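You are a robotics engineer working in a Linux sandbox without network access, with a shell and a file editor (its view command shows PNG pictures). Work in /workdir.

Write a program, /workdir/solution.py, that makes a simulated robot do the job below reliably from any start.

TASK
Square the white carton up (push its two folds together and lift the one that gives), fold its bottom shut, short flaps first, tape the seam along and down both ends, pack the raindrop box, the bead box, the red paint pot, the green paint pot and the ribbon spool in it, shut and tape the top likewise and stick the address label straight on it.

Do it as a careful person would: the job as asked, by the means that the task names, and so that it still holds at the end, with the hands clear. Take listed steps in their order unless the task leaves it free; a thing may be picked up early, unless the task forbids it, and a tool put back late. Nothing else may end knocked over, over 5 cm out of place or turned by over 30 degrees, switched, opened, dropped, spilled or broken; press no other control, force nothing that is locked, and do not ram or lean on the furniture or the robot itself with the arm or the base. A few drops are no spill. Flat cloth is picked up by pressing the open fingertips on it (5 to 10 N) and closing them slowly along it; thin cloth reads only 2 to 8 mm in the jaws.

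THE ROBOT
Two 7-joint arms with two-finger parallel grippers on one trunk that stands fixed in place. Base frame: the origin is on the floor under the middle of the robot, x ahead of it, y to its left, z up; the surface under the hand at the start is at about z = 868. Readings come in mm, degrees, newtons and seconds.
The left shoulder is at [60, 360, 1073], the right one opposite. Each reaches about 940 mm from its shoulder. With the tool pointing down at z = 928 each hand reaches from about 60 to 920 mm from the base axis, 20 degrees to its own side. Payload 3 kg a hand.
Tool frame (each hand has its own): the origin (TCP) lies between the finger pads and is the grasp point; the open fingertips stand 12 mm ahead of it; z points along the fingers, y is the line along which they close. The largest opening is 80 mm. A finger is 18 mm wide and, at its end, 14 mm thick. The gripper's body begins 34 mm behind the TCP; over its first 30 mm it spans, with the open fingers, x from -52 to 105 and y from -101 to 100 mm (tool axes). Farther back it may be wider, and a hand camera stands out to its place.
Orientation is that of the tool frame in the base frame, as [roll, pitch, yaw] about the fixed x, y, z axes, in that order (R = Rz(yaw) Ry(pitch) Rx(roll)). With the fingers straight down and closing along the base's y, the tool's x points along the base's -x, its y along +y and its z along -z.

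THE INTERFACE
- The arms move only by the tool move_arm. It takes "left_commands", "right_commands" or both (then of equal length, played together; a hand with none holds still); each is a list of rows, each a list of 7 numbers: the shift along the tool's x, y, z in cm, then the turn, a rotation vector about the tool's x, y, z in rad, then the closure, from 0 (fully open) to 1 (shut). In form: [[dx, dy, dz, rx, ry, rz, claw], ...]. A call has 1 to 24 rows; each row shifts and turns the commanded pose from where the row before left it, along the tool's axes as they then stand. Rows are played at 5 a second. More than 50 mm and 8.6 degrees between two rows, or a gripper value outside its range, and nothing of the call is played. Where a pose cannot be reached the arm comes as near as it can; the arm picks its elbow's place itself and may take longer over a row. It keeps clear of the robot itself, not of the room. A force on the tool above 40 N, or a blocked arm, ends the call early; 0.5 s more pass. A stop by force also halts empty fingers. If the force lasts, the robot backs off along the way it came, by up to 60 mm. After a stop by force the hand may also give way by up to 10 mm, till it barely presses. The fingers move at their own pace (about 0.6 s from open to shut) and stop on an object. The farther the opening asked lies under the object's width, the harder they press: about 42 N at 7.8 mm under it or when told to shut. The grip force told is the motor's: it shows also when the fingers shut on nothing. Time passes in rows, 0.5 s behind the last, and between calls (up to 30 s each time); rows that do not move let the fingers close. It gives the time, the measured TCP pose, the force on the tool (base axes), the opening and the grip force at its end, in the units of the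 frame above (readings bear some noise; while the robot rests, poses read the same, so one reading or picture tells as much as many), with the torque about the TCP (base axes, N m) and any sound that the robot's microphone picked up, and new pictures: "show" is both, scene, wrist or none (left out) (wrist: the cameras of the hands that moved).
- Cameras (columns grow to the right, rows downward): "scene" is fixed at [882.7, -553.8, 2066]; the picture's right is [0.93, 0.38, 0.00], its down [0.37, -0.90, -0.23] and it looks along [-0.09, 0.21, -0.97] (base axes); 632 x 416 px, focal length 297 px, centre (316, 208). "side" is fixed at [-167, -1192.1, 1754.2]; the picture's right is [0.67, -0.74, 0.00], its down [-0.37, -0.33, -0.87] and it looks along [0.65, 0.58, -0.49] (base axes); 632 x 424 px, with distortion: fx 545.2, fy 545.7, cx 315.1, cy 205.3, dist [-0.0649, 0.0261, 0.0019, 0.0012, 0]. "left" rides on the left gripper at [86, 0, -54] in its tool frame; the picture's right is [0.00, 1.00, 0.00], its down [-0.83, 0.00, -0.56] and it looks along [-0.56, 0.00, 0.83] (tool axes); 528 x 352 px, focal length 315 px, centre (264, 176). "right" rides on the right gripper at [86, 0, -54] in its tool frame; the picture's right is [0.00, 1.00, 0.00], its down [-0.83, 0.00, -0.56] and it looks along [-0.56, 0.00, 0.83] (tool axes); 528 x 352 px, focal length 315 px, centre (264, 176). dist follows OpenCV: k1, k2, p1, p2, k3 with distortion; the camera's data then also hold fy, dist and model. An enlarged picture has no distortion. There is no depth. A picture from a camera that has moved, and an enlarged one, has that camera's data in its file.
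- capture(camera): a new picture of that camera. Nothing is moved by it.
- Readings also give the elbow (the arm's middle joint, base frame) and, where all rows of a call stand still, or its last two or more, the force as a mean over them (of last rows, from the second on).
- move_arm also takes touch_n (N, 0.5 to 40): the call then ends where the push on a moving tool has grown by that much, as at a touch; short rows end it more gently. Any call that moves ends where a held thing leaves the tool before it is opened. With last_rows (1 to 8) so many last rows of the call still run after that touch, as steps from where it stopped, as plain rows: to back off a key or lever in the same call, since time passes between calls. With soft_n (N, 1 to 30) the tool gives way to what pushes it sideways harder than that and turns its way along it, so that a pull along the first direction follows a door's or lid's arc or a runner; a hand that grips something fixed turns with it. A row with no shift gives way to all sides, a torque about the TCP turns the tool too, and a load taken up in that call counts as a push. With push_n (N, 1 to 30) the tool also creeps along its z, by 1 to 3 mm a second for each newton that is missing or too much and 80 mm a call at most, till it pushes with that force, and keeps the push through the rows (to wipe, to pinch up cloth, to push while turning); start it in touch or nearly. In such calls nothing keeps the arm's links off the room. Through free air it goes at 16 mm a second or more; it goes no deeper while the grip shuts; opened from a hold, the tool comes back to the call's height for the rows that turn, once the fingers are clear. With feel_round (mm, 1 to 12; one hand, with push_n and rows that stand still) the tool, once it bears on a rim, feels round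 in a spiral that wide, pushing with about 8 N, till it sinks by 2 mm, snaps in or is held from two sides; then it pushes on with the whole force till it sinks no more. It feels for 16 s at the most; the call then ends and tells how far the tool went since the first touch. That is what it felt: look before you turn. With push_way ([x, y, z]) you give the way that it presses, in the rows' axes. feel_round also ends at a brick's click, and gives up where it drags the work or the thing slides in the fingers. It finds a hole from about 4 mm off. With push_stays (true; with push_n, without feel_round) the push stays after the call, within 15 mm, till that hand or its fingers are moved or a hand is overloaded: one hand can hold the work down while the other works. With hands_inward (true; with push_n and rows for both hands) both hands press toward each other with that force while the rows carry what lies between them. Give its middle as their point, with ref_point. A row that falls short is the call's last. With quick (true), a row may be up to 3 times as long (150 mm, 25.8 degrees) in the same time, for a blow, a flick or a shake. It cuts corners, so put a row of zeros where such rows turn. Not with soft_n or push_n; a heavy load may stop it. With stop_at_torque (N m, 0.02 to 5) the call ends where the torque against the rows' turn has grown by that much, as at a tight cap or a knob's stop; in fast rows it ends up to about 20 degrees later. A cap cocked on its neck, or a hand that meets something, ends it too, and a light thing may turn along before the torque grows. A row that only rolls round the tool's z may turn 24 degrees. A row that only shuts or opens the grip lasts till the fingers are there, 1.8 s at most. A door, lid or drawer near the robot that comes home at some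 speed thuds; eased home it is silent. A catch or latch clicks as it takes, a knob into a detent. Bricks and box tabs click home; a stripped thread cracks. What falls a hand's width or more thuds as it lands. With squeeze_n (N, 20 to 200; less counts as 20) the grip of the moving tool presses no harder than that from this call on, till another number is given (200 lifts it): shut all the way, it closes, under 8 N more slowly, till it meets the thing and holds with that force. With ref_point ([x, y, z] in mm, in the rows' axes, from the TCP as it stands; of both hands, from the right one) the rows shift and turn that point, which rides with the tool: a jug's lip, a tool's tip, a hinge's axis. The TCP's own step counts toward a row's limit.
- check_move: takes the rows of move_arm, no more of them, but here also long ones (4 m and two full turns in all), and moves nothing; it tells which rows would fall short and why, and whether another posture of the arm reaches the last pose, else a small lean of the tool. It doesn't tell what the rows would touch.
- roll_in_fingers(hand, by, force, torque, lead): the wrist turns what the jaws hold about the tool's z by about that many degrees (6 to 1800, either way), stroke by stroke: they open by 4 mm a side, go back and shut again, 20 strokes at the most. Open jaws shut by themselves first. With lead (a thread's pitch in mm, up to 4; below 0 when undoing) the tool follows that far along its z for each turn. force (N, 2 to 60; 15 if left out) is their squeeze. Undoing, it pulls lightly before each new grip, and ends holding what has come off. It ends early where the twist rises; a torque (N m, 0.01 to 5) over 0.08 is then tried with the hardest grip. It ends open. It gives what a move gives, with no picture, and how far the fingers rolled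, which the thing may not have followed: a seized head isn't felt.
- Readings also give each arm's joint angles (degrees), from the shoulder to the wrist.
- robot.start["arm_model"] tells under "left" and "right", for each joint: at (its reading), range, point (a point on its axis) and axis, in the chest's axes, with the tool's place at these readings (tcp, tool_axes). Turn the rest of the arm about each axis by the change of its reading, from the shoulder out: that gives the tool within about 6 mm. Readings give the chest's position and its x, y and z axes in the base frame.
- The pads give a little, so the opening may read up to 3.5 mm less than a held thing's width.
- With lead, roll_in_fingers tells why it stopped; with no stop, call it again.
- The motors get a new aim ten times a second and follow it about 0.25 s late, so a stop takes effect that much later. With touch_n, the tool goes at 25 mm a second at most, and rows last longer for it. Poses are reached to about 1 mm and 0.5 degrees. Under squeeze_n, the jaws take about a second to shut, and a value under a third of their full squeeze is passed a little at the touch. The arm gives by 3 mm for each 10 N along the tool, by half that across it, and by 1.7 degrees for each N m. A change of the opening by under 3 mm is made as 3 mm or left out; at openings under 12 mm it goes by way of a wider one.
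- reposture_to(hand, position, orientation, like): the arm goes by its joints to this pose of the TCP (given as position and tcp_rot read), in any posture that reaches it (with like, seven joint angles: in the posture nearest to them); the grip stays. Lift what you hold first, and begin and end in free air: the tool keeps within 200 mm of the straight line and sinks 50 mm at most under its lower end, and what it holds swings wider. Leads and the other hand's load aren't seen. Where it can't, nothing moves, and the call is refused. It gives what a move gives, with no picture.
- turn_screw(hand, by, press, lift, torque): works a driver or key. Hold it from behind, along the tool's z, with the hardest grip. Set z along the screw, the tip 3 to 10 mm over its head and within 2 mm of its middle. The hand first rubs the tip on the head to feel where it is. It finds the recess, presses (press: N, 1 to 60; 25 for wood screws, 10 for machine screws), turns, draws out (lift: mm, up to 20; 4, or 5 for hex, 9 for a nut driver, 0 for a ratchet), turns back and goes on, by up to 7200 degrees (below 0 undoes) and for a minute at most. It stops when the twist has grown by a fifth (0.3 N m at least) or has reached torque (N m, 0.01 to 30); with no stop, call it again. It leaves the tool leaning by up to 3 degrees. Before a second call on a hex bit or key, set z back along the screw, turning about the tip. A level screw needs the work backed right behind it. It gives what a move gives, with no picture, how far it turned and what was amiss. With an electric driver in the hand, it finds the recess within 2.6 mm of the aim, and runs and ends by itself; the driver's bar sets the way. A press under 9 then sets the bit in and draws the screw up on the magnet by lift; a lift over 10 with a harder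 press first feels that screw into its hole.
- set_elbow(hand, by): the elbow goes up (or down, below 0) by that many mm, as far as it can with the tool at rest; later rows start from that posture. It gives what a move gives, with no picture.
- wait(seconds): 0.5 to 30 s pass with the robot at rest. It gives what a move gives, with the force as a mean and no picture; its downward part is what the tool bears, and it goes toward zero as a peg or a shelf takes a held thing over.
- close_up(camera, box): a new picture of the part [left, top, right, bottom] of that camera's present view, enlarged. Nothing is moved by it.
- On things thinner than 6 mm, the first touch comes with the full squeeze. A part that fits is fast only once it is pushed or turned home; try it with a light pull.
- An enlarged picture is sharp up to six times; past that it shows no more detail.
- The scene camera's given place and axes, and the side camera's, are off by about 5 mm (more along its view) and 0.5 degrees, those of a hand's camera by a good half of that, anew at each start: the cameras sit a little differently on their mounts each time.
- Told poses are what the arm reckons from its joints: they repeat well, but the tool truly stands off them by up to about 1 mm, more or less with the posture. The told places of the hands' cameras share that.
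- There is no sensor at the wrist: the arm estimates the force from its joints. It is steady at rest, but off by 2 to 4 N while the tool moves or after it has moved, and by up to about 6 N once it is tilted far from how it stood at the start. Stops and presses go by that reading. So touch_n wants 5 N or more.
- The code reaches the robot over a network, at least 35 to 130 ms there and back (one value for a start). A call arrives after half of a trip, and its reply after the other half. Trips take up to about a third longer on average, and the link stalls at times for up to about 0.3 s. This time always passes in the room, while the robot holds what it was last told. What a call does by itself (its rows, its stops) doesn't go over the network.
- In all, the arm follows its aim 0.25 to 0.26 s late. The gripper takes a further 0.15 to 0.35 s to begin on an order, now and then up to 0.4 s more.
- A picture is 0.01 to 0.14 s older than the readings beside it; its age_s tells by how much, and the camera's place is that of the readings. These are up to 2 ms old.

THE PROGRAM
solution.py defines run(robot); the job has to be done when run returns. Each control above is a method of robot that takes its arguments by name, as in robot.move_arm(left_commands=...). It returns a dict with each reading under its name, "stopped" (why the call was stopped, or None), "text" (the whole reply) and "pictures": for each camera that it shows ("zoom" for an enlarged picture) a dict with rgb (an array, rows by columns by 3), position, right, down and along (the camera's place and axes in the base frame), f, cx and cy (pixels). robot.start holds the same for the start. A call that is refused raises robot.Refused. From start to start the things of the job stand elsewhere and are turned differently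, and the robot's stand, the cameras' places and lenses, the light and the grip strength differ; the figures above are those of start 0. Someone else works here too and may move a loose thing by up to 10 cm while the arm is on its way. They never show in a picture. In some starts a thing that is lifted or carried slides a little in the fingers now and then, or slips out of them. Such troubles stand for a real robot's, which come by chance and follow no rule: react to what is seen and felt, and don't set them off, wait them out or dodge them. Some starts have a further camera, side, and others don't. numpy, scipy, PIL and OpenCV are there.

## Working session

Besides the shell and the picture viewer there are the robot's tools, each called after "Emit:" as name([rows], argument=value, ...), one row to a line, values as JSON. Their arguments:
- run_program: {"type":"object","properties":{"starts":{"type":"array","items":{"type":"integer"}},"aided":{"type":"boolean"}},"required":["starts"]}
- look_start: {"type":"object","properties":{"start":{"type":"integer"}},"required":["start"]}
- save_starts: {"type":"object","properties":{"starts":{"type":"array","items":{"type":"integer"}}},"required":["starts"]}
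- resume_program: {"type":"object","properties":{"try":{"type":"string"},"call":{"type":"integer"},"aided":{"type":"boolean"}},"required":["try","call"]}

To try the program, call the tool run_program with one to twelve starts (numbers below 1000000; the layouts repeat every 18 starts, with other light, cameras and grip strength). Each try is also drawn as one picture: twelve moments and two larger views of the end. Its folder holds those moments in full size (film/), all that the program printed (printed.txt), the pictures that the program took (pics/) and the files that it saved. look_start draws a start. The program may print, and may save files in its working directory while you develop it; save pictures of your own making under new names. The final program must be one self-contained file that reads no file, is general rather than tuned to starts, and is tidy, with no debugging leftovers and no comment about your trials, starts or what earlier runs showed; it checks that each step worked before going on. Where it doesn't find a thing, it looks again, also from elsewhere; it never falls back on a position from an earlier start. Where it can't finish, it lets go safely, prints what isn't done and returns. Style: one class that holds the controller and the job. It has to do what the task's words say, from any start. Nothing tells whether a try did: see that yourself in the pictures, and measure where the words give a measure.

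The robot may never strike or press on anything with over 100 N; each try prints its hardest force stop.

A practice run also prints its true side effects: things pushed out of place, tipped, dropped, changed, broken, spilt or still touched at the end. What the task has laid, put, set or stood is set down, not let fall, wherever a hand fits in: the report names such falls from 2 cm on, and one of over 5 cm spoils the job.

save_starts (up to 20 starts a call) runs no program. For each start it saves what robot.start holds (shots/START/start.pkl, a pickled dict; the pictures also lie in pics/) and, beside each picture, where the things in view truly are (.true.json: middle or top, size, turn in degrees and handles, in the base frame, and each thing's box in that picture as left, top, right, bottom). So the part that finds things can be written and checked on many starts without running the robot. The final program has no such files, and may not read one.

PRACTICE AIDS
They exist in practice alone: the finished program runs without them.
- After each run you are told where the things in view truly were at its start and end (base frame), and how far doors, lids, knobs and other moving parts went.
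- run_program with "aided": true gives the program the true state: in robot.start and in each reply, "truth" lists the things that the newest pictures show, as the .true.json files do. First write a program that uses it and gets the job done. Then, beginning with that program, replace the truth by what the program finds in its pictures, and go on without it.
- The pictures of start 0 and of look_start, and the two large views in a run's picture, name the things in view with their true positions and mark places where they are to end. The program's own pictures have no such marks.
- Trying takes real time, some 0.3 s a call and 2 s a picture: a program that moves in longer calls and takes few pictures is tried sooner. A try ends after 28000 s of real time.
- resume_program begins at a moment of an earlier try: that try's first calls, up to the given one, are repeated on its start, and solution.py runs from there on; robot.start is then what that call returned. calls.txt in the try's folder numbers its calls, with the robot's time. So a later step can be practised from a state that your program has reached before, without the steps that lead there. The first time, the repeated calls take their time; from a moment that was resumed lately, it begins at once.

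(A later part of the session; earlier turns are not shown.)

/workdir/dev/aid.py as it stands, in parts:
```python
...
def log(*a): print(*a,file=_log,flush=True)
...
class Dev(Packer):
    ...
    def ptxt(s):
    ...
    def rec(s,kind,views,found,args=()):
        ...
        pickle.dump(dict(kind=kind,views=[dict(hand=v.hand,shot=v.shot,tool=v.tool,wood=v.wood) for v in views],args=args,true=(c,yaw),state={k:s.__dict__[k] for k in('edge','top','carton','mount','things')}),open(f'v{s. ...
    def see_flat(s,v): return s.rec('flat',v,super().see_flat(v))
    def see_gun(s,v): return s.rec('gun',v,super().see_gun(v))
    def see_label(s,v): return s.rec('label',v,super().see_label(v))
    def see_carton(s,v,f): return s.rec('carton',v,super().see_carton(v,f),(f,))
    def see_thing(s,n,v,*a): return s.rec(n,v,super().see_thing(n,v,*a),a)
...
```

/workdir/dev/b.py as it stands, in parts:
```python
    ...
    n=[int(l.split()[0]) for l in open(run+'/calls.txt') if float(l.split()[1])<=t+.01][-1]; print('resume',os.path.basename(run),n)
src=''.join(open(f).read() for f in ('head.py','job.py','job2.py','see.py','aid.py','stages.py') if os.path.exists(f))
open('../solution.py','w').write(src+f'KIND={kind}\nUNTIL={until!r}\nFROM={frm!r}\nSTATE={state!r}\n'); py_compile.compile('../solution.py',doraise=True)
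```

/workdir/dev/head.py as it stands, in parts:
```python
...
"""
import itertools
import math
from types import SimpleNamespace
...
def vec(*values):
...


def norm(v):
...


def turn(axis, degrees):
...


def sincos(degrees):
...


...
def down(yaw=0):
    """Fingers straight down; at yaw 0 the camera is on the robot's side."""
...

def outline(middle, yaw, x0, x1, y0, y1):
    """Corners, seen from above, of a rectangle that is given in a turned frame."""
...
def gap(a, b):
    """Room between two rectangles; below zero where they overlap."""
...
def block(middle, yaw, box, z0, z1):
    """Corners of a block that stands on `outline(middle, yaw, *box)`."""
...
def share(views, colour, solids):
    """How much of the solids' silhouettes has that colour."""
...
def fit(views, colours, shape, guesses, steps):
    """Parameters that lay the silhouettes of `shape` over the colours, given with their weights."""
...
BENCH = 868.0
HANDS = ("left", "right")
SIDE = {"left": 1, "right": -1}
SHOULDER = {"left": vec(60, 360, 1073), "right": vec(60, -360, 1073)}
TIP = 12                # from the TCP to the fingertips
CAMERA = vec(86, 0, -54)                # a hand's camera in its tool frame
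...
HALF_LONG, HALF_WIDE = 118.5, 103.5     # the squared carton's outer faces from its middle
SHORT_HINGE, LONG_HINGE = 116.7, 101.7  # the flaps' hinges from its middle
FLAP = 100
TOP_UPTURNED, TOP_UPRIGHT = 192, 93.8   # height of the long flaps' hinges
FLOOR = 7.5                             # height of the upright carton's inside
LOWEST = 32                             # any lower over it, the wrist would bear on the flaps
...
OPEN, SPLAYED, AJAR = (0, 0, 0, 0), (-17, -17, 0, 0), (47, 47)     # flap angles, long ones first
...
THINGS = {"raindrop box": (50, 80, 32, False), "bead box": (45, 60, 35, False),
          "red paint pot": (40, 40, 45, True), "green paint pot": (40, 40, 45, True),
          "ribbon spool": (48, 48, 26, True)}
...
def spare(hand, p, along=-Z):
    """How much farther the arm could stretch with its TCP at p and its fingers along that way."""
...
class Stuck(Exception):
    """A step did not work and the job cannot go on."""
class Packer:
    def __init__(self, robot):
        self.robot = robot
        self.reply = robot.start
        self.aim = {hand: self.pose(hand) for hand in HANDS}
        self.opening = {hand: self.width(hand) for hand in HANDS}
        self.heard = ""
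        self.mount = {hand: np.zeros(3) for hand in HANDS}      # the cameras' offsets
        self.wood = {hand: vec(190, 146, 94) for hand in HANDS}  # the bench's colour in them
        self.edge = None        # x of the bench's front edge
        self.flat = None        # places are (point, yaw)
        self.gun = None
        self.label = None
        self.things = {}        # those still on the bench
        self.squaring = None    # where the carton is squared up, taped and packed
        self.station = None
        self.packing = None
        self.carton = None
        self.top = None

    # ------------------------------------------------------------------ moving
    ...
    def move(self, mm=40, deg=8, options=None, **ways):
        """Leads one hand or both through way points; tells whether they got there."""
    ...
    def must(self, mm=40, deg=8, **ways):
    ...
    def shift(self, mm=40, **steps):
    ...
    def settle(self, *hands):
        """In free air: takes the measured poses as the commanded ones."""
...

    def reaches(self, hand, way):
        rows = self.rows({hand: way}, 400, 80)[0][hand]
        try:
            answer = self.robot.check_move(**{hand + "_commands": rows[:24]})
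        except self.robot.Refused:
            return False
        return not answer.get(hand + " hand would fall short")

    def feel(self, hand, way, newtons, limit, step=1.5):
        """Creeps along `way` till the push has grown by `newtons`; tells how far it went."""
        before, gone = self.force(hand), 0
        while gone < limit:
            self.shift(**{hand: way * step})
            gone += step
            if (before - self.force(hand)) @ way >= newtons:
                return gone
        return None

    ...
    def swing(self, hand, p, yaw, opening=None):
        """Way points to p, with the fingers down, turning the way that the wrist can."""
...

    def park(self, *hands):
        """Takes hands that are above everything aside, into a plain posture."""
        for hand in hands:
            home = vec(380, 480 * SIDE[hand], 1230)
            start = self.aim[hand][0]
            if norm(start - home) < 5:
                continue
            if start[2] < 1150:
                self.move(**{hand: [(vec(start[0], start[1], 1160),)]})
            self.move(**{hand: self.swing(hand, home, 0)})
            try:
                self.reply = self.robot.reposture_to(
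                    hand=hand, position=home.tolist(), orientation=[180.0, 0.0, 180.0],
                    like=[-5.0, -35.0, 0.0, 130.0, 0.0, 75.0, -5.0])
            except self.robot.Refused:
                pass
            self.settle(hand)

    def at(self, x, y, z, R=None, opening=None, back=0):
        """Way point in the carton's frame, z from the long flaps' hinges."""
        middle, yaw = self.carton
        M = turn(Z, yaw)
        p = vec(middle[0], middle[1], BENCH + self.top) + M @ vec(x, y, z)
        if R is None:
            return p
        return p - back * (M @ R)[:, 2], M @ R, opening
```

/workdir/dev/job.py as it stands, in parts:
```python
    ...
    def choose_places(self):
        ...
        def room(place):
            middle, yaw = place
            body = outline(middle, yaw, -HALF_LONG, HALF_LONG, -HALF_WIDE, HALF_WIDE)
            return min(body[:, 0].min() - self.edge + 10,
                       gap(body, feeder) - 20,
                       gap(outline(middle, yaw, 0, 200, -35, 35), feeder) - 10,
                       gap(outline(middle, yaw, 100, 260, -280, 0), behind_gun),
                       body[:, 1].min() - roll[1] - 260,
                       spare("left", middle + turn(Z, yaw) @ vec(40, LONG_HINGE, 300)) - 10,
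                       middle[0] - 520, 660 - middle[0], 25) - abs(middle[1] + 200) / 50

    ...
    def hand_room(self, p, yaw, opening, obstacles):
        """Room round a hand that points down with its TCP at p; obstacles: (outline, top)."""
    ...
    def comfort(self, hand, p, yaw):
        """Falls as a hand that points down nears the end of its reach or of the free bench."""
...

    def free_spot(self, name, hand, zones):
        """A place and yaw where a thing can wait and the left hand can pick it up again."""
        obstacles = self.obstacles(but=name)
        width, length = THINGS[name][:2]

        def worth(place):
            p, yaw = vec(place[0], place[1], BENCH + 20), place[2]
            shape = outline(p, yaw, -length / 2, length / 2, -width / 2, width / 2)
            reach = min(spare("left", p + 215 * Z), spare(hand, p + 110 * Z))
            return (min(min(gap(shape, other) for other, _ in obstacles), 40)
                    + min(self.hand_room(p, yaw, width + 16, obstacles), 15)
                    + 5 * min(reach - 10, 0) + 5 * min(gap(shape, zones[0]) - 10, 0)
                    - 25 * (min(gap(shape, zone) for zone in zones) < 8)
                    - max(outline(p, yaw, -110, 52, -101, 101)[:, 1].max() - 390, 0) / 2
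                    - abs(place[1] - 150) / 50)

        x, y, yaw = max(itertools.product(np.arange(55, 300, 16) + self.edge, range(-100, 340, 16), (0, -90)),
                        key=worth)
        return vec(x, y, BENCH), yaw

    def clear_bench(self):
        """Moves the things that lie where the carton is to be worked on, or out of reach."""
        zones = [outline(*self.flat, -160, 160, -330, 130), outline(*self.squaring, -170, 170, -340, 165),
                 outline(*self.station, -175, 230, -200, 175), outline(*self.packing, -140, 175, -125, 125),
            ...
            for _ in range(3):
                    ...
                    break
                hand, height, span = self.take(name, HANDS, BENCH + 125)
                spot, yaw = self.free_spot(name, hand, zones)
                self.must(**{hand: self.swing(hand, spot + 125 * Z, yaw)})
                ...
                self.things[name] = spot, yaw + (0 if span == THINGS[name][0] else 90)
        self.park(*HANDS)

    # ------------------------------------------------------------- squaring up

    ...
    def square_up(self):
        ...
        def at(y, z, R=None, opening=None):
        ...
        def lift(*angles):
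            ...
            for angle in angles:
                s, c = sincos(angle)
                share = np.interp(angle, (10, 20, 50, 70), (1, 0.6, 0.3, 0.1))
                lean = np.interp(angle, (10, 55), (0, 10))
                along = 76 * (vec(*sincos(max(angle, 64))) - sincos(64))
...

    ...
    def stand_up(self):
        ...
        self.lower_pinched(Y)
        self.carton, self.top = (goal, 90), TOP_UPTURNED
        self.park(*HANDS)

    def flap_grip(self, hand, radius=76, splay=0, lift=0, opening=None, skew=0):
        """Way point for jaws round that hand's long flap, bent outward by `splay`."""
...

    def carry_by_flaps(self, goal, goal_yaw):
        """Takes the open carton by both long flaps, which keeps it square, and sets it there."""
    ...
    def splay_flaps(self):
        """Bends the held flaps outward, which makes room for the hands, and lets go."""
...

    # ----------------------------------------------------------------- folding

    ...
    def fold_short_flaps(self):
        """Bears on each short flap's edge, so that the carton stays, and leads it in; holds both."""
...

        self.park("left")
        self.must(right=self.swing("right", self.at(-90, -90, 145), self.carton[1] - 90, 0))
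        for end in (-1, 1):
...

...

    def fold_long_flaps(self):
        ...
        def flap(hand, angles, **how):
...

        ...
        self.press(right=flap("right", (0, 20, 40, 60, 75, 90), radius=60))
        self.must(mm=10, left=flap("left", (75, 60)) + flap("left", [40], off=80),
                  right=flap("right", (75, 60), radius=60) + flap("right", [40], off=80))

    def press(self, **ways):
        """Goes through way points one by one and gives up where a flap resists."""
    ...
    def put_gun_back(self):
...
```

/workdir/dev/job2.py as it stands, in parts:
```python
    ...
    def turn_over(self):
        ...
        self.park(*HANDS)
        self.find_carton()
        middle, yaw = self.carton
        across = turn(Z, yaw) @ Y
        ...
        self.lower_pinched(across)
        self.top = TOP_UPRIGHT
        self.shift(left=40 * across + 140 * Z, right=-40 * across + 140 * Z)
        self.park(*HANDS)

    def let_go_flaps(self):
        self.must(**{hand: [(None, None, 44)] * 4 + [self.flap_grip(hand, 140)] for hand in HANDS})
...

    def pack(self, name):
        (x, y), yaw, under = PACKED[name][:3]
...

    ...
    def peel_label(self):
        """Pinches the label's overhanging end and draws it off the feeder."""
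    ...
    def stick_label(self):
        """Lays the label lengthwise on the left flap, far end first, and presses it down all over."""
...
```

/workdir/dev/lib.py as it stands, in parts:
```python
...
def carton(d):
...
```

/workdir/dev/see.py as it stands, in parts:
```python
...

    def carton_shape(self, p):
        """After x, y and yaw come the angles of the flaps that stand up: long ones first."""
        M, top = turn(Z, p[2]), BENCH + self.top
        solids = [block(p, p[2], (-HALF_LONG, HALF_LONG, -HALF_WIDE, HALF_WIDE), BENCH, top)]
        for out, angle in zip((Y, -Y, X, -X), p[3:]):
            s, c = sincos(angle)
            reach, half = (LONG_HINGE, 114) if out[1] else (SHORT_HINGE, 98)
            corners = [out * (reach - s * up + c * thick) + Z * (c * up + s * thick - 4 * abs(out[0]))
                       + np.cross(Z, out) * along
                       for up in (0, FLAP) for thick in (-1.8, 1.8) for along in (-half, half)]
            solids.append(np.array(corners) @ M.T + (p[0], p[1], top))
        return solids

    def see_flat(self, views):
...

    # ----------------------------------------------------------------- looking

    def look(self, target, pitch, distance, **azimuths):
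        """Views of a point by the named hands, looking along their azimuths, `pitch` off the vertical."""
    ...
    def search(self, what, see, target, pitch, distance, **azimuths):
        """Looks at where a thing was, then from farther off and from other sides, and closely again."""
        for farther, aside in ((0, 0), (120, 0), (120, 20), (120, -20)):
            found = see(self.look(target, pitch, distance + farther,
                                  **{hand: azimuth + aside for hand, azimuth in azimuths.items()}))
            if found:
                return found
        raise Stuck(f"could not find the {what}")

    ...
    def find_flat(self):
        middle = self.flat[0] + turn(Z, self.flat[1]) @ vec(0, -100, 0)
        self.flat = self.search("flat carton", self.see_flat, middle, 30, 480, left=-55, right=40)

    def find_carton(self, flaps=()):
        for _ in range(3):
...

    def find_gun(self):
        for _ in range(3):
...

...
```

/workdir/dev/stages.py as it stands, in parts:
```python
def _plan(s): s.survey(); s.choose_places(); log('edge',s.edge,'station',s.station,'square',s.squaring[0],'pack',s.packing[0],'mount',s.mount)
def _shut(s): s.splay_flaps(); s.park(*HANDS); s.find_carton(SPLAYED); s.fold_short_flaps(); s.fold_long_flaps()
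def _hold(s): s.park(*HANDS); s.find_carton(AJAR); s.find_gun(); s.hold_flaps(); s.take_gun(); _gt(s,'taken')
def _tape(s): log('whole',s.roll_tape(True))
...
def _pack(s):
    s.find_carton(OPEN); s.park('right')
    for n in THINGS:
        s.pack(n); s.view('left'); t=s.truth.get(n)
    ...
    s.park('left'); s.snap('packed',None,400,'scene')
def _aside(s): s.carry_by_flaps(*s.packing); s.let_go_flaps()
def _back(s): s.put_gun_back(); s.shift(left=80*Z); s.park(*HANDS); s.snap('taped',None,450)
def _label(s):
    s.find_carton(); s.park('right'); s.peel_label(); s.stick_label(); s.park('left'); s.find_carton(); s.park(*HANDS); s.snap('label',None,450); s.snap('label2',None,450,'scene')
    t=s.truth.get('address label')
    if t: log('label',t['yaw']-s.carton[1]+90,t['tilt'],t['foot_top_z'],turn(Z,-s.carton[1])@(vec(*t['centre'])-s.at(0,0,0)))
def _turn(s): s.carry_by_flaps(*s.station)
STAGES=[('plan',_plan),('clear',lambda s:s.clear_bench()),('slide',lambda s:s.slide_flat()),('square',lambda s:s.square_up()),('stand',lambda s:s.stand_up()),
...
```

```bash
cd /workdir/dev; python3 - <<'EOF'
s=open('head.py').read()
a=s.index('    def park(self'); b=s.index('    def at(self')
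s=s[:a]+'''    def park(self, *hands):
        """Takes hands that are clear of things up and aside, into a plain posture."""
        homes = {hand: vec(380, 480 * SIDE[hand], 1230) for hand in hands}
        homes = {hand: home for hand, home in homes.items() if norm(self.aim[hand][0] - home) > 5}
        for hand in homes:
            if self.aim[hand][0][2] < 1150:
                self.move(**{hand: [(vec(*self.aim[hand][0][:2], 1160),)]})
        if homes:
            self.move(mm=48, **{hand: self.swing(hand, home, 0) for hand, home in homes.items()})
        for hand, home in homes.items():
            if np.abs(vec(*self.reply[hand + "_joint angles"]) - POSTURE).max() > 15:
                with contextlib.suppress(self.robot.Refused):
                    self.reply = self.robot.reposture_to(
                        hand=hand, position=home.tolist(), orientation=[180.0, 0.0, 180.0], like=POSTURE)
                self.settle(hand)

'''+s[b:]
s=s.replace("import itertools\n","import contextlib\nimport itertools\n")
s=s.replace('''TIP = 12 ''','''POSTURE = [-12.0, -38.0, -4.0, 131.0, -3.0, 87.0, -16.0]    # joint angles of a parked arm
TIP = 12 ''')
s=s.replace('''FLAP = 100
''','''FLAP = 100
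FLAP_GRIP = 65                          # from a flap's hinge to the TCP, with the palm on its edge
''')
s=s.replace('''        self.top = None
''','''        self.top = None         # height of its long flaps' hinges
        self.flaps = OPEN       # angles of the flaps that stand up
        self.skew = 0           # how far it is out of square
''')
a=s.index('    def reaches('); b=s.index('    def feel(')
s=s[:a]+s[b:]
open('head.py','w').write(s)

s=open('job.py').read()
a=s.index('    def flap_grip('); b=s.index('    # ----------------------------------------------------------------- folding')
s=s[:a]+'''    def flap_grip(self, hand, splay=0, skew=0, lift=0, back=0):
        """Way point for jaws round that hand's long flap, bent outward by `splay`."""
        side = SIDE[hand]
        (s, c), (ahead, aside) = sincos(splay), sincos(skew)
        return self.at(side * (55 - LONG_HINGE * ahead), side * (LONG_HINGE * aside + FLAP_GRIP * s),
                       FLAP_GRIP * c + lift, turn(X, -side * splay) @ down(-90 - 90 * side), back=back)

    def grip_flaps(self):
        """Takes both long flaps. The palms bear on their edges first, so that the carton stays."""
        splay, skew = -self.flaps[0], self.skew
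        for hand in HANDS:
            above = self.flap_grip(hand, splay, skew, back=68)
            self.must(**{hand: self.swing(hand, above[0], self.carton[1] - 90 - 90 * SIDE[hand], 44) + [above]})
            self.must(mm=15, **{hand: [self.flap_grip(hand, splay, skew, back=4)]})
        if all(self.feel(hand, self.aim[hand][1][:, 2], 3, 10) for hand in HANDS):
            self.must(**{hand: [(None, None, 0)] * 5 for hand in HANDS})
        return all(1.5 < self.width(hand) < 8 for hand in HANDS)

    def let_go_flaps(self):
        self.must(**{hand: [(None, None, 44)] * 4 for hand in HANDS})
        for hand in HANDS[::-1]:
            self.shift(**{hand: -75 * self.aim[hand][1][:, 2]})
            self.park(hand)

    def place_carton(self, place, flaps):
        """Carries the open carton there by its long flaps, squares it, and bends them as asked."""
        for _ in range(4):
            self.find_carton()
            (middle, yaw), splay = self.carton, -self.flaps[0]
            if (norm(middle - place[0]) < 12 and abs(yaw - place[1]) < 5 and abs(self.skew) < 5
                    and self.flaps == flaps):
                return
            if self.grip_flaps():
                ways = {hand: [self.flap_grip(hand, splay, self.skew, 12)] for hand in HANDS}
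                for k in np.linspace(0, 1, 10)[1:]:
                    self.carton = middle + (place[0] - middle) * k ** 2, yaw + (place[1] - yaw) * k
                    for hand in HANDS:
                        ways[hand].append(self.flap_grip(hand, splay, self.skew * (1 - k), 12))
                self.must(mm=15, deg=4, **ways)
                if self.top == TOP_UPTURNED and self.flaps == OPEN:
                    self.train_creases()
                self.must(mm=4, **{hand: [self.flap_grip(hand, splay, lift=-1)] for hand in HANDS})
                if self.flaps != flaps:
                    self.must(deg=7, **{hand: [self.flap_grip(hand, angle, lift=-1) for angle in (13, 26, 40, 28, 17)]
                                        for hand in HANDS})
                    self.flaps = flaps
            self.let_go_flaps()
        raise Stuck("could not set the carton square in its place")

    def train_creases(self):
        """Folds the tube nearly flat the other way, after which it springs back to square."""
        poses = [(splay, 0) for splay in (9, 18, 26)] + [(26, skew) for skew in range(16, 81, 16)]
        self.must(mm=15, deg=5, **{hand: [self.flap_grip(hand, *pose, 12) for pose in poses + poses[-2::-1] + [(0, 0)]]
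                                   for hand in HANDS})

'''+s[b:]
s=s.replace('''        self.park("left")
        self.must(right=self.swing("right", self.at(-90, -90, 145)''','''        self.must(right=self.swing("right", self.at(-90, -90, 145)''')
s=s.replace('''                s, c = sincos(angle)
                return self.at(end * (SHORT_HINGE + 4 - (FLAP + 2) * s), 0, FLAP * c + lift, R, 0, back=TIP)
''','''                """The hand leans back to reach the far flap while that is upright."""
                s, c = sincos(angle)
                lean = turn(Y, min(angle - 45, 0) / 4 if end > 0 else 0)
                return self.at(end * (SHORT_HINGE + 4 - (FLAP + 2) * s), 0, FLAP * c + lift, lean @ R, 0, back=TIP)
''')
s=s.replace('''        self.must(mm=10, left=flap("left", (75, 60)) + flap("left", [40], off=80),
                  right=flap("right", (75, 60), radius=60) + flap("right", [40], off=80))
''','''        self.must(mm=10, left=flap("left", (75, 60)) + flap("left", [40], off=80),
                  right=flap("right", (75, 60), radius=60) + flap("right", [40], off=80))
        self.flaps = AJAR
''')
s=s.replace('''            reach = min(spare("left", p + 215 * Z), spare(hand, p + 110 * Z))
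            return (min(min(gap(shape, other) for other, _ in obstacles), 40)
                    + min(self.hand_room(p, yaw, width + 16, obstacles), 15)
                    + 5 * min(reach - 10, 0) + 5 * min(gap(shape, zones[0]) - 10, 0)
                    - 25 * (min(gap(shape, zone) for zone in zones) < 8)
                    - max(outline(p, yaw, -110, 52, -101, 101)[:, 1].max() - 390, 0) / 2
                    - abs(place[1] - 150) / 50)

        x, y, yaw = max(itertools.product(np.arange(55, 300, 16) + self.edge, range(-100, 340, 16), (0, -90)),
                        key=worth)
''','''            return (min(min(gap(shape, other) for other, _ in obstacles), 40)
                    + 2 * min(self.hand_room(p, yaw, span + 16, obstacles), 15) + 4 * self.comfort(hand, p, yaw)
                    + 5 * min(spare("left", p + 215 * Z) - 10, 0) + 5 * min(gap(shape, zones[0]) - 10, 0)
                    - 25 * (min(gap(shape, zone) for zone in zones) < 8) - abs(place[1] - 150) / 50)

        x, y, yaw = max(itertools.product(np.arange(55, 300, 20) + self.edge, range(-100, 340, 20), (0, 90, 180, -90)),
                        key=worth)
''')
s=s.replace('''    def free_spot(self, name, hand, zones):
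        """A place and yaw where a thing can wait and the left hand can pick it up again."""
        obstacles = self.obstacles(but=name)
        width, length = THINGS[name][:2]
''','''    def free_spot(self, name, hand, span, zones):
        """Where, and with which yaw, a hand can leave a thing for the left one to pick up again."""
        obstacles = self.obstacles(but=name)
        length = sum(THINGS[name][:2]) - span
''').replace("shape = outline(p, yaw, -length / 2, length / 2, -width / 2, width / 2)\n            return (min(min(gap","shape = outline(p, yaw, -length / 2, length / 2, -span / 2, span / 2)\n            return (min(min(gap").replace("self.free_spot(name, hand, zones)","self.free_spot(name, hand, span, zones)")
s=s.replace("660 - middle[0], 25)","652 - middle[0], 25)")
s=s.replace("        self.carton, self.top = (goal, 90), TOP_UPTURNED\n        self.park(*HANDS)\n","        self.carton, self.top = (goal, 90), TOP_UPTURNED\n")
open('job.py','w').write(s)

s=open('job2.py').read()
a=s.index('    def let_go_flaps('); b=s.index('    def pack(')
s=s[:a]+s[b:]
s=s.replace('''        self.park(*HANDS)
        self.find_carton()
''','''        self.find_carton()
''').replace('''        self.top = TOP_UPRIGHT
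        self.shift(left=40 * across + 140 * Z, right=-40 * across + 140 * Z)
        self.park(*HANDS)
''','''        self.top, self.flaps = TOP_UPRIGHT, OPEN
        self.shift(left=40 * across + 140 * Z, right=-40 * across + 140 * Z)
''')
open('job2.py','w').write(s)

s=open('see.py').read()
a=s.index('    def carton_shape('); b=s.index('    def see_flat(')
s=s[:a]+'''    def carton_shape(self, p):
        """After x, y, yaw and skew come the angles of the flaps that stand up: long ones first."""
        M = turn(Z, p[2]) @ np.column_stack([X, turn(Z, p[3]) @ Y, Z])
        solids = [block(0 * Z, 0, (-HALF_LONG, HALF_LONG, -HALF_WIDE, HALF_WIDE), -self.top, 0)]
        for out, angle in zip((Y, -Y, X, -X), p[4:]):
            s, c = sincos(angle)
            reach, half = (LONG_HINGE, 114) if out[1] else (SHORT_HINGE, 98)
            solids.append(np.array([out * (reach - s * up + c * thick) + Z * (c * up + s * thick - 4 * abs(out[0]))
                                    + vec(-out[1], out[0], 0) * along
                                    for up in (0, FLAP) for thick in (-1.8, 1.8) for along in (-half, half)]))
        return [solid @ M.T + (p[0], p[1], BENCH + self.top) for solid in solids]

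'''+s[b:]
a=s.index('    def see_carton('); b=s.index('    # ----------------------------------------------------------------- looking')
s=s[:a]+'''    def see_carton(self, views):
        """Near where it was: its place, its skew and the angles of its flaps."""
        (x, y, _), yaw = self.carton
        guesses = [(x + dx, y + dy, yaw + by, 0) for dx in (-80, -40, 0, 40, 80) for dy in (-80, -40, 0, 40, 80)
                   for by in (-15, 0, 15)]
        p = fit(views, {"white": 2}, lambda p: self.carton_shape([*p, *self.flaps]), guesses, (15, 15, 6, 6))
        p = fit(views, {"white": 2}, self.carton_shape, [(*p, *self.flaps)], (4, 4, 2, 2) + (6,) * len(self.flaps))
        found = share(views, "white", self.carton_shape(p)) > 0.7
        return ((vec(p[0], p[1], BENCH), p[2]), p[3], p[4:]) if found else None

'''+s[b:]
s=s.replace('''        for farther, aside in ((0, 0), (120, 0), (120, 20), (120, -20)):
            found = see(self.look(target, pitch, distance + farther,
                                  **{hand: azimuth + aside for hand, azimuth in azimuths.items()}))
            if found:
''','''        both = HANDS if len(azimuths) > 1 else ()
        for farther, aside in ((0, 0), (120, 0), (120, 20), (120, -20)):
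            self.park(*both)
            views = self.look(target, pitch, distance + farther,
                              **{hand: azimuth + aside for hand, azimuth in azimuths.items()})
            self.park(*both)
            found = see(views)
            if found:
''').replace('then from farther off and from other sides, and closely again."""','then from farther off and from other sides."""')
a=s.index('    def find_carton('); b=s.index('    def find_gun(')
s=s[:a]+'''    def find_carton(self):
        """Tells the angles of its flaps."""
        for _ in range(3):
            before = self.carton[0]
            self.carton, self.skew, angles = self.search(
                "carton", self.see_carton, before + 60 * Z, 42, 500, left=-50, right=50)
            if norm(self.carton[0] - before) < 40:
                break
        return angles

'''+s[b:]
s=s.replace('self.see_flat, middle, 30, 480, left=-55, right=40)','self.see_flat, middle, 34, 480, left=-50, right=45)')
open('see.py','w').write(s)

s=open('aid.py').read()
s=s.replace("    def see_carton(s,v,f): return s.rec('carton',v,super().see_carton(v,f),(f,))","""    def see_carton(s,v):
        r=super().see_carton(v); s.rec('carton',v,r and r[0],(s.flaps,))
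        if r: log('SKEW',round(r[1],1),r[2],s.ptxt())
        return r""")
open('aid.py','w').write(s)
s=open('stages.py').read()
s=s.replace("s.splay_flaps(); s.park(*HANDS); s.find_carton(SPLAYED); s.fold_short_flaps()","s.fold_short_flaps()").replace("s.park(*HANDS); s.find_carton(AJAR); ","s.find_carton(); ")
s=s.replace("    s.find_carton(OPEN); s.park('right')\n","").replace("s.carry_by_flaps(*s.packing); s.let_go_flaps()","s.place_carton(s.packing,OPEN)").replace("s.carry_by_flaps(*s.station)","s.place_carton(s.station,SPLAYED)")
s=s.replace("def _back(s): s.put_gun_back();","def _back(s): s.flaps=(); s.put_gun_back();").replace("s.find_carton(); s.park('right'); s.peel_label(); s.stick_label(); s.park('left'); s.find_carton(); s.park(*HANDS);","s.find_carton(); s.peel_label(); s.stick_label(); s.find_carton();")
open('stages.py','w').write(s)
EOF
python3 b.py Dev label
```

```text
(no output)
```

Emit:
run_program(starts=[0,1,17], aided=true)

```text
start 0: the program ran to its end; ended at 454 s after 263 calls; force stops 1, the hardest at 42 N; side effects: order carton front bottom is still touched; order gun is still touched; picture: runs/064_start0/film.png
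truly, at the start (base frame, mm): white carton middle [710.0, -180.0, 870.0], turned -90.0 degrees; raindrop box middle [727.0, -8.0, 884.0], turned -114.0 degrees; white carton inside top [670.0, -180.0, 971.0], turned -90.0 degrees; bead box middle [681.0, 227.0, 885.0], turned -100.0 degrees; red paint pot middle [606.0, 247.0, 890.0], turned -168.0 degrees; green paint pot middle [767.0, 183.0, 890.0], turned 91.0 degrees; ribbon spool middle [631.0, -23.0, 881.0], turned -124.0 degrees; address label middle [858.0, 50.0, 943.0], turned -90.0 degrees; white carton left bottom flap middle [618.0, -165.0, 877.0], turned to 0.0 degrees (shut 90.0, open 0.0); white carton front bottom flap middle [614.0, -180.0, 870.0], turned to 0.0 degrees (shut 90.0, open 0.0); white carton left wall middle [710.0, -165.0, 877.0], turned to 2.0 degrees (shut 90.0, open 0.0); white carton back bottom flap middle [614.0, -380.0, 881.0], turned to 0.0 degrees (shut 90.0, open 0.0); white carton right bottom flap middle [617.0, -395.0, 873.0], turned to -0.0 degrees (shut 90.0, open 0.0); white carton back wall middle [710.0, -380.0, 881.0], turned to 178.0 degrees (shut 90.0, open 0.0); white carton left top flap middle [802.0, -165.0, 877.0], turned to 0.0 degrees (shut 90.0, open 0.0); white carton right wall middle [710.0, -395.0, 873.0], turned to 2.0 degrees (shut 90.0, open 0.0)
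truly, at the end (base frame, mm): white carton middle [643.0, -8.0, 1014.0], turned -164.0 degrees; raindrop box middle [777.0, 281.0, 884.0], turned -90.0 degrees; white carton inside top [671.0, -106.0, 1054.0], turned -164.0 degrees; bead box middle [681.0, 227.0, 885.0], turned -100.0 degrees; red paint pot middle [606.0, 247.0, 890.0], turned -168.0 degrees; green paint pot middle [767.0, 183.0, 890.0], turned 91.0 degrees; ribbon spool middle [574.0, 159.0, 881.0], turned -33.0 degrees; address label middle [858.0, 50.0, 943.0], turned -90.0 degrees; white carton front bottom flap middle [657.0, -57.0, 1060.0], turned to 90.2 degrees (shut 90.0, open 0.0); red tape gun middle [414.0, -158.0, 1121.0], turned 5.0 degrees; white carton right bottom flap middle [604.0, -127.0, 1056.0], turned to 90.0 degrees (shut 90.0, open 0.0); white carton left bottom flap middle [731.0, -87.0, 1056.0], turned to 90.0 degrees (shut 90.0, open 0.0); white carton back bottom flap middle [679.0, -157.0, 1060.0], turned to 90.2 degrees (shut 90.0, open 0.0); white carton right wall middle [555.0, -139.0, 1014.0], turned to 88.1 degrees (shut 90.0, open 0.0); white carton left wall middle [780.0, -75.0, 1014.0], turned to 88.1 degrees (shut 90.0, open 0.0); white carton front top flap middle [643.0, -10.0, 918.0], turned to 1.8 degrees (shut 90.0, open 0.0)
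truly, parts that move: white carton left bottom flap turns from 90 (shut) to 0 (open) degrees: 0 at the start, 0 to 105.4 on the way, 90 at the end; white carton front bottom flap turns from 90 (shut) to 0 (open) degrees: 0 at the start, -21.5 to 90.2 on the way, 90.2 at the end; white carton left wall turns from 90 (shut) to 0 (open) degrees: 2 at the start, 2 to 105.2 on the way, 88.1 at the end; white carton back bottom flap turns from 90 (shut) to 0 (open) degrees: 0 at the start, -24.6 to 90.2 on the way, 90.2 at the end; white carton right bottom flap turns from 90 (shut) to 0 (open) degrees: -0 at the start, -0.2 to 106.7 on the way, 90 at the end; white carton back wall turns from 90 (shut) to 0 (open) degrees: 178 at the start, 74.8 to 178 on the way, 91.9 at the end; white carton left top flap turns from 90 (shut) to 0 (open) degrees: 0 at the start, 0 to 0 on the way, -0 at the end; white carton right wall turns from 90 (shut) to 0 (open) degrees: 2 at the start, 2 to 105.2 on the way, 88.1 at the end
STUCK tape stopped in row 9 (right hand): the force on the tool passed its limit at 42 N (the readings are from after the stop); the commanded pose is now the measured one

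start 1: the program ran to its end; ended at 396 s after 234 calls; force stops 1, the hardest at 41 N; side effects: order carton front bottom is still touched; order gun is still touched; picture: runs/064_start1/film.png
truly, at the start (base frame, mm): white carton middle [610.0, -237.0, 870.0], turned -89.0 degrees; raindrop box middle [635.0, 225.0, 884.0], turned -89.0 degrees; white carton inside top [571.0, -238.0, 971.0], turned -89.0 degrees; bead box middle [565.0, 88.0, 885.0], turned 86.0 degrees; red paint pot middle [813.0, -143.0, 890.0], turned -177.0 degrees; green paint pot middle [663.0, 37.0, 890.0], turned 67.0 degrees; ribbon spool middle [628.0, -52.0, 881.0], turned -79.0 degrees; address label middle [765.0, 21.0, 943.0], turned -98.0 degrees; white carton back wall middle [615.0, -437.0, 881.0], turned to 178.0 degrees (shut 90.0, open 0.0); white carton left wall middle [610.0, -222.0, 877.0], turned to 2.0 degrees (shut 90.0, open 0.0); white carton back top flap middle [711.0, -435.0, 881.0], turned to 0.0 degrees (shut 90.0, open 0.0); white carton back bottom flap middle [518.0, -439.0, 881.0], turned to 0.0 degrees (shut 90.0, open 0.0); white carton left top flap middle [702.0, -220.0, 877.0], turned to 0.0 degrees (shut 90.0, open 0.0); white carton left bottom flap middle [518.0, -224.0, 877.0], turned to 0.0 degrees (shut 90.0, open 0.0); white carton front top flap middle [707.0, -235.0, 870.0], turned to 0.0 degrees (shut 90.0, open 0.0); white carton front bottom flap middle [514.0, -239.0, 870.0], turned to 0.0 degrees (shut 90.0, open 0.0)
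truly, at the end (base frame, mm): white carton middle [555.0, -89.0, 1014.0], turned -165.0 degrees; raindrop box middle [635.0, 225.0, 884.0], turned -89.0 degrees; white carton inside top [581.0, -187.0, 1054.0], turned -165.0 degrees; bead box middle [565.0, 88.0, 885.0], turned 86.0 degrees; red paint pot middle [481.0, 81.0, 890.0], turned -127.0 degrees; green paint pot middle [663.0, 37.0, 890.0], turned 67.0 degrees; ribbon spool middle [476.0, 181.0, 881.0], turned -99.0 degrees; address label middle [765.0, 21.0, 943.0], turned -98.0 degrees; white carton front bottom flap middle [568.0, -138.0, 1060.0], turned to 90.2 degrees (shut 90.0, open 0.0); red tape gun middle [337.0, -242.0, 1142.0], turned 10.0 degrees; white carton left bottom flap middle [641.0, -170.0, 1056.0], turned to 90.0 degrees (shut 90.0, open 0.0); white carton right bottom flap middle [514.0, -206.0, 1056.0], turned to 90.0 degrees (shut 90.0, open 0.0); white carton back bottom flap middle [587.0, -239.0, 1060.0], turned to 90.2 degrees (shut 90.0, open 0.0); white carton left wall middle [691.0, -159.0, 1014.0], turned to 88.1 degrees (shut 90.0, open 0.0); white carton right wall middle [465.0, -218.0, 1014.0], turned to 88.1 degrees (shut 90.0, open 0.0); white carton front top flap middle [556.0, -90.0, 918.0], turned to 1.4 degrees (shut 90.0, open 0.0)
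truly, parts that move: white carton back wall turns from 90 (shut) to 0 (open) degrees: 178 at the start, 75.2 to 178 on the way, 91.9 at the end; white carton left wall turns from 90 (shut) to 0 (open) degrees: 2 at the start, 2 to 104.8 on the way, 88.1 at the end; white carton back top flap turns from 90 (shut) to 0 (open) degrees: 0 at the start, -1 to 1.6 on the way, 0.8 at the end; white carton back bottom flap turns from 90 (shut) to 0 (open) degrees: 0 at the start, -24 to 90.2 on the way, 90.2 at the end; white carton left top flap turns from 90 (shut) to 0 (open) degrees: 0 at the start, 0 to 0 on the way, 0 at the end; white carton left bottom flap turns from 90 (shut) to 0 (open) degrees: 0 at the start, -0.1 to 106.4 on the way, 90 at the end; white carton front top flap turns from 90 (shut) to 0 (open) degrees: 0 at the start, -2.5 to 1.4 on the way, 1.4 at the end; white carton front bottom flap turns from 90 (shut) to 0 (open) degrees: 0 at the start, -22.1 to 90.2 on the way, 90.2 at the end
STUCK tape stopped in row 7 (right hand): the force on the tool passed its limit at 41 N (the readings are from after the stop); the commanded pose is now the measured one

start 17: the program ran to its end; ended at 993 s after 579 calls; force stops 0; side effects: none; picture: runs/064_start17/film.png
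truly, at the start (base frame, mm): white carton middle [610.0, -80.0, 870.0], turned -90.0 degrees; raindrop box middle [645.0, 97.0, 884.0], turned 3.0 degrees; white carton inside top [570.0, -80.0, 971.0], turned -90.0 degrees; bead box middle [632.0, 287.0, 885.0], turned 33.0 degrees; red paint pot middle [499.0, 150.0, 890.0], turned -123.0 degrees; green paint pot middle [492.0, 313.0, 890.0], turned 19.0 degrees; ribbon spool middle [479.0, 242.0, 881.0], turned -117.0 degrees; address label middle [758.0, 150.0, 943.0], turned -90.0 degrees; white carton left wall middle [610.0, -65.0, 877.0], turned to 2.0 degrees (shut 90.0, open 0.0); white carton left bottom flap middle [518.0, -65.0, 877.0], turned to 0.0 degrees (shut 90.0, open 0.0); white carton front bottom flap middle [514.0, -80.0, 870.0], turned to 0.0 degrees (shut 90.0, open 0.0); white carton left top flap middle [702.0, -65.0, 877.0], turned to 0.0 degrees (shut 90.0, open 0.0); white carton front top flap middle [706.0, -80.0, 870.0], turned to 0.0 degrees (shut 90.0, open 0.0); white carton back wall middle [610.0, -280.0, 881.0], turned to 178.0 degrees (shut 90.0, open 0.0); white carton back bottom flap middle [514.0, -280.0, 881.0], turned to 0.0 degrees (shut 90.0, open 0.0); white carton right bottom flap middle [518.0, -295.0, 873.0], turned to -0.0 degrees (shut 90.0, open 0.0)
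truly, at the end (base frame, mm): white carton middle [564.0, 13.0, 915.0], turned 13.0 degrees; raindrop box middle [601.0, -137.0, 891.0], turned 12.0 degrees; white carton inside top [587.0, -86.0, 876.0], turned 13.0 degrees; bead box middle [573.0, -13.0, 893.0], turned 102.0 degrees; red paint pot middle [612.0, -67.0, 898.0], turned -38.0 degrees; green paint pot middle [563.0, -78.0, 898.0], turned 98.0 degrees; ribbon spool middle [598.0, -122.0, 920.0], turned 165.0 degrees; address label middle [581.0, -37.0, 963.0], turned -76.0 degrees; red tape gun middle [624.0, -518.0, 897.0], turned 11.0 degrees
truly, parts that move: white carton left wall turns from 90 (shut) to 0 (open) degrees: 2 at the start, 2 to 104.6 on the way, 88.2 at the end; white carton left bottom flap turns from 90 (shut) to 0 (open) degrees: 0 at the start, 0 to 106.4 on the way, 89.8 at the end; white carton front bottom flap turns from 90 (shut) to 0 (open) degrees: 0 at the start, -24.3 to 90.2 on the way, 90 at the end; white carton left top flap turns from 90 (shut) to 0 (open) degrees: 0 at the start, 0 to 103.2 on the way, 89.9 at the end; white carton front top flap turns from 90 (shut) to 0 (open) degrees: 0 at the start, -18.1 to 90.2 on the way, 90.1 at the end; white carton back wall turns from 90 (shut) to 0 (open) degrees: 178 at the start, 75.4 to 178 on the way, 91.8 at the end; white carton back bottom flap turns from 90 (shut) to 0 (open) degrees: 0 at the start, -23.5 to 90.2 on the way, 90 at the end; white carton right bottom flap turns from 90 (shut) to 0 (open) degrees: -0 at the start, -0 to 107.1 on the way, 89.8 at the end
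```

```bash
cd /workdir/dev; ./T 3
```

```text
## 064_start0
plan SEE bead box 4 [-3.8 -4. -63.2] (([677.2, 223. ]), -73.2)
plan SEE red paint pot 4 [-8.9 -5.6 -0. ] (([597.1, 241.4]), 0.0)
plan SEE green paint pot 4 [-8.5 -3.9 -0. ] (([758.5, 179.1]), 0.0)
slide SEE flat 2 [-4.1 -1.9 1.6] (([620.9, -145.6]), 0.6)
turn SEE carton 2 [-6.3 0.6 -1. ] (([642. , -120.3]), 6.0)
hold SEE carton 2 [-5. -0.4 -0.9] (([640.9, -122.8]), 8.1)
tape 454 roll_tape.roll_on_end R[371 -160 1120] F[1 1 -7] w22 heard=rip STOP stopped in row 9 (right hand): the force on the tool passed its limit at 42 N (t 
tape STUCK tape stopped in row 9 (right hand): the force on the tool passed its limit at 42 N (the readings are from after the stop); the commanded pose is now the measured on
## 064_start1
plan SEE bead box 4 [2. 0.5 2.5] (([567. , 88.5]), -1.5)
tape 396 roll_tape.roll_on_end R[294 -250 1143] F[0 1 -2] w22 heard=rip STOP stopped in row 7 (right hand): the force on the tool passed its limit at 41 N (t 
tape STUCK tape stopped in row 7 (right hand): the force on the tool passed its limit at 41 N (the readings are from after the stop); the commanded pose is now the measured on
## 064_start17
slide SEE flat 2 [-4.4 -2.1 1. ] (([521.6, -44.8]), -0.0)
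flip SEE carton 2 [-4.6 -2. 0.5] (([584. , -83.7]), 14.5)
label label 0.7011035165290451 0 [963.0, 963.0] [3.8 49.2 1.2]
```

```bash
cd /workdir/dev; ./G 064_start0 hold | cut -c1-150; ./G 064_start1 tape | tail -8 | cut -c1-150;  ./G 064_start17 tape back| tail -8 | cut -c1-150; grep -h SKEW ../runs/064*/log.txt | cut -c1-130 | head -12
```

```text
== hold t=372.8
378 search.park R[380 -480 1230] F[-1 0 0] w0 q[-13 -39 -4 131 -3 87 -17] | C[630 -22 1014] y-171 t90 lb89 fb53 lw88 bb44 rb89
381 search.look L[491 61 1271] F[0 0 -1] w80 R[490 -302 1271] F[0 0 -1] w80 
384 search.park L[380 480 1231] F[0 0 0] w80 R[380 -480 1230] F[1 -1 -1] w80 
SEE carton 2 [-5. -0.4 -0.9] (array([640.9, -122.8]), 8.1)
SKEW -1.8 [52.9 45.9] C[630 -22 1014] y-171 t90 lb89 fb53 lw88 bb44 rb89
387 search.look R[656 -631 1123] F[0 0 0] w80 
SEE gun 1 [-0.7 -2.2 0.1] (array([718.3, -618.2]), 10.1)
392 _hold.hold_flaps L[552 -135 1151] F[2 1 0] w80 
395 _hold.hold_flaps L[552 -136 1076] F[2 0 13] w45 | C[630 -18 1014] y-172 t90 lb90 fb90 lw88 bb90 rb90
397 search.look R[653 -631 1123] F[0 0 0] w80 
SEE gun 1 [-0.5 -2.6 0. ] (array([718.5, -618.6]), 10.0)
399 _hold.take_gun R[679 -643 942] F[0 1 1] w52 | C[630 -19 1014] y-172 t90 lb90 fb90 lw88 bb90 rb90
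401 _hold.take_gun R[679 -643 897] F[0 -1 0] w52 | C[630 -18 1014] y-172 t90 lb90 fb90 lw88 bb90 rb90
403 take_gun.jaws R[679 -642 896] F[0 1 0] w22 
408 _hold.take_gun R[540 -416 1034] F[0 1 0] w22 
taken {'yaw': -5.0, 'tilt': 69} in gun [3.2 0.1 2.3] [-0.11, -0.39, -0.29] 42.3
== tape t=407.9
413 _tape.roll_tape R[756 -109 1268] F[-1 1 -8] w22 | C[630 -19 1014] y-172 t90 lb90 fb90 lw88 bb90 rb90
415 _tape.roll_tape R[808 -102 1184] F[0 0 -7] w22 
418 roll_tape.roll_on_end R[794 -105 1240] F[7 2 -8] w22 heard=rip | C[628 -20 1016] y-172 t90 lb90 fb90 lw88 bb90 rb90
420 _tape.roll_tape R[767 -108 1263] F[0 1 -8] w22 | C[630 -19 1014] y-172 t90 lb90 fb90 lw88 bb90 rb90
422 roll_tape.feel R[766 -108 1261] F[0 1 -3] w22 heard=rip 
424 roll_tape.feel R[766 -107 1261] F[0 1 3] w22 | C[630 -18 1014] y-172 t90 lb90 fb90 lw88 bb90 rb90
425 roll_tape.roll_on_top R[761 -108 1261] F[1 1 2] w22 
426 roll_tape.roll_on_top R[745 -111 1262] F[1 1 3] w22 heard=rip 
427 roll_tape.roll_on_top R[714 -115 1262] F[1 3 1] w22 heard=rip 
429 roll_tape.roll_on_top R[680 -120 1261] F[1 1 2] w22 heard=rip 
430 roll_tape.roll_on_top R[640 -124 1262] F[1 1 0] w22 heard=rip 
431 _tape.roll_tape L[552 -135 1084] F[0 0 -1] w46 
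434 _tape.roll_tape L[632 -43 1079] F[2 -2 6] w0 
440 roll_tape.feel L[632 -43 1077] F[-1 -2 24] w0 | C[630 -19 1014] y-172 t90 lb90 fb90 lw88 bb90 rb90
441 roll_tape.roll_on_top R[636 -125 1261] F[1 2 0] w22 
442 roll_tape.roll_on_top R[606 -130 1261] F[1 1 0] w22 heard=rip 
443 roll_tape.roll_on_top R[576 -133 1261] F[1 1 2] w22 heard=rip 
445 roll_tape.roll_on_top R[553 -137 1261] F[1 0 1] w22 heard=rip 
450 _tape.roll_tape R[365 -162 1181] F[-1 1 -6] w22 
451 _tape.roll_tape R[361 -163 1168] F[0 1 -6] w22 
454 roll_tape.roll_on_end R[371 -160 1120] F[1 1 -7] w22 heard=rip STOP stopped in row 9 (right hand): the force on the tool passed its limit at 42 N 
STUCK tape stopped in row 9 (right hand): the force on the tool passed its limit at 42 N (the readings are from after the stop); the commanded pose is
383 roll_tape.roll_on_top R[560 -199 1258] F[2 2 8] w22 
385 roll_tape.roll_on_top R[529 -205 1258] F[4 2 4] w22 heard=rip 
386 roll_tape.roll_on_top R[500 -210 1258] F[2 2 7] w22 heard=rip | C[548 -94 1014] y-169 t90 lw88 bb90 lb90 fb90 rb90
387 roll_tape.roll_on_top R[477 -215 1258] F[3 1 10] w22 heard=rip 
393 _tape.roll_tape R[291 -251 1178] F[2 0 -1] w22 | C[549 -94 1014] y-169 t90 lw88 bb90 lb90 fb90 rb90
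394 _tape.roll_tape R[288 -252 1165] F[2 1 0] w22 
396 roll_tape.roll_on_end R[294 -250 1143] F[0 1 -2] w22 heard=rip STOP stopped in row 7 (right hand): the force on the tool passed its limit at 41 N 
STUCK tape stopped in row 7 (right hand): the force on the tool passed its limit at 41 N (the readings are from after the stop); the commanded pose is
364 roll_tape.roll_on_top R[520 -106 1262] F[5 -3 6] w22 heard=rip 
365 roll_tape.roll_on_top R[498 -112 1262] F[4 -2 4] w22 heard=rip 
371 _tape.roll_tape R[315 -159 1178] F[4 -5 -2] w22 
372 _tape.roll_tape R[313 -160 1165] F[4 -4 -2] w22 
374 roll_tape.roll_on_end R[328 -156 1111] F[-5 -5 2] w24 heard=rip 
378 _tape.roll_tape R[365 -146 1161] F[2 -3 -3] w23 
379 _tape.roll_tape R[352 -150 1201] F[4 -3 -4] w22 heard=snap 
whole True
SKEW 0.5 [  0.  -56.6 -22.  -22.6]  C[ 541 -115 1014] y-90 t90 lw90
SKEW -4.1 [-17.3 -16.9  -1.9   0.1]  C[ 636  -20 1014] y-173 t90 fb-15 lw86 bb-14
SKEW -1.8 [52.9 45.9]  C[ 630  -22 1014] y-171 t90 lb89 fb53 lw88 bb44 rb89
SKEW 0.9 [  7.8 -59.5 -23.  -23.3]  C[ 444 -195 1014] y-91 t90 lw91
SKEW -2.3 [-29.3 -21.4 -52.3  -0.9]  C[ 553  -96 1014] y-169 t90 lw88 bb-15 fb-15
SKEW -1.3 [50.8 46.1]  C[ 548  -95 1014] y-168 t90 lw88 bb45 lb89 fb53 rb89
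SKEW 0.2 [ 46.6 -60.7 -23.3 -23.6]  C[ 442  -86 1014] y-90 t90 lw90
SKEW -1.3 [-17.5 -16.1  -2.9   1.1]  C[ 569   14 1014] y-167 t90 lw89 fb-15 bb-16
SKEW -1.5 [51.1 46.1]  C[ 563   14 1014] y-165 t90 lw88 lb89 fb53 bb45 rb89
SKEW -1.5 []  C[ 564   17 1014] y-166 t90 lw88 lb90 fb90 bb90 rb90
SKEW 2.2 [ 3.9  1.4 -0.1  1.9]  C[553  13 915] y15 t90 lw88 lb90 fb90 bb90 rb90
SKEW 2.1 [ 2.2 -0.3  2.8  0.2]  C[429 -83 915] y89 t90 lw88 lb90 fb90 bb90 rb90
```

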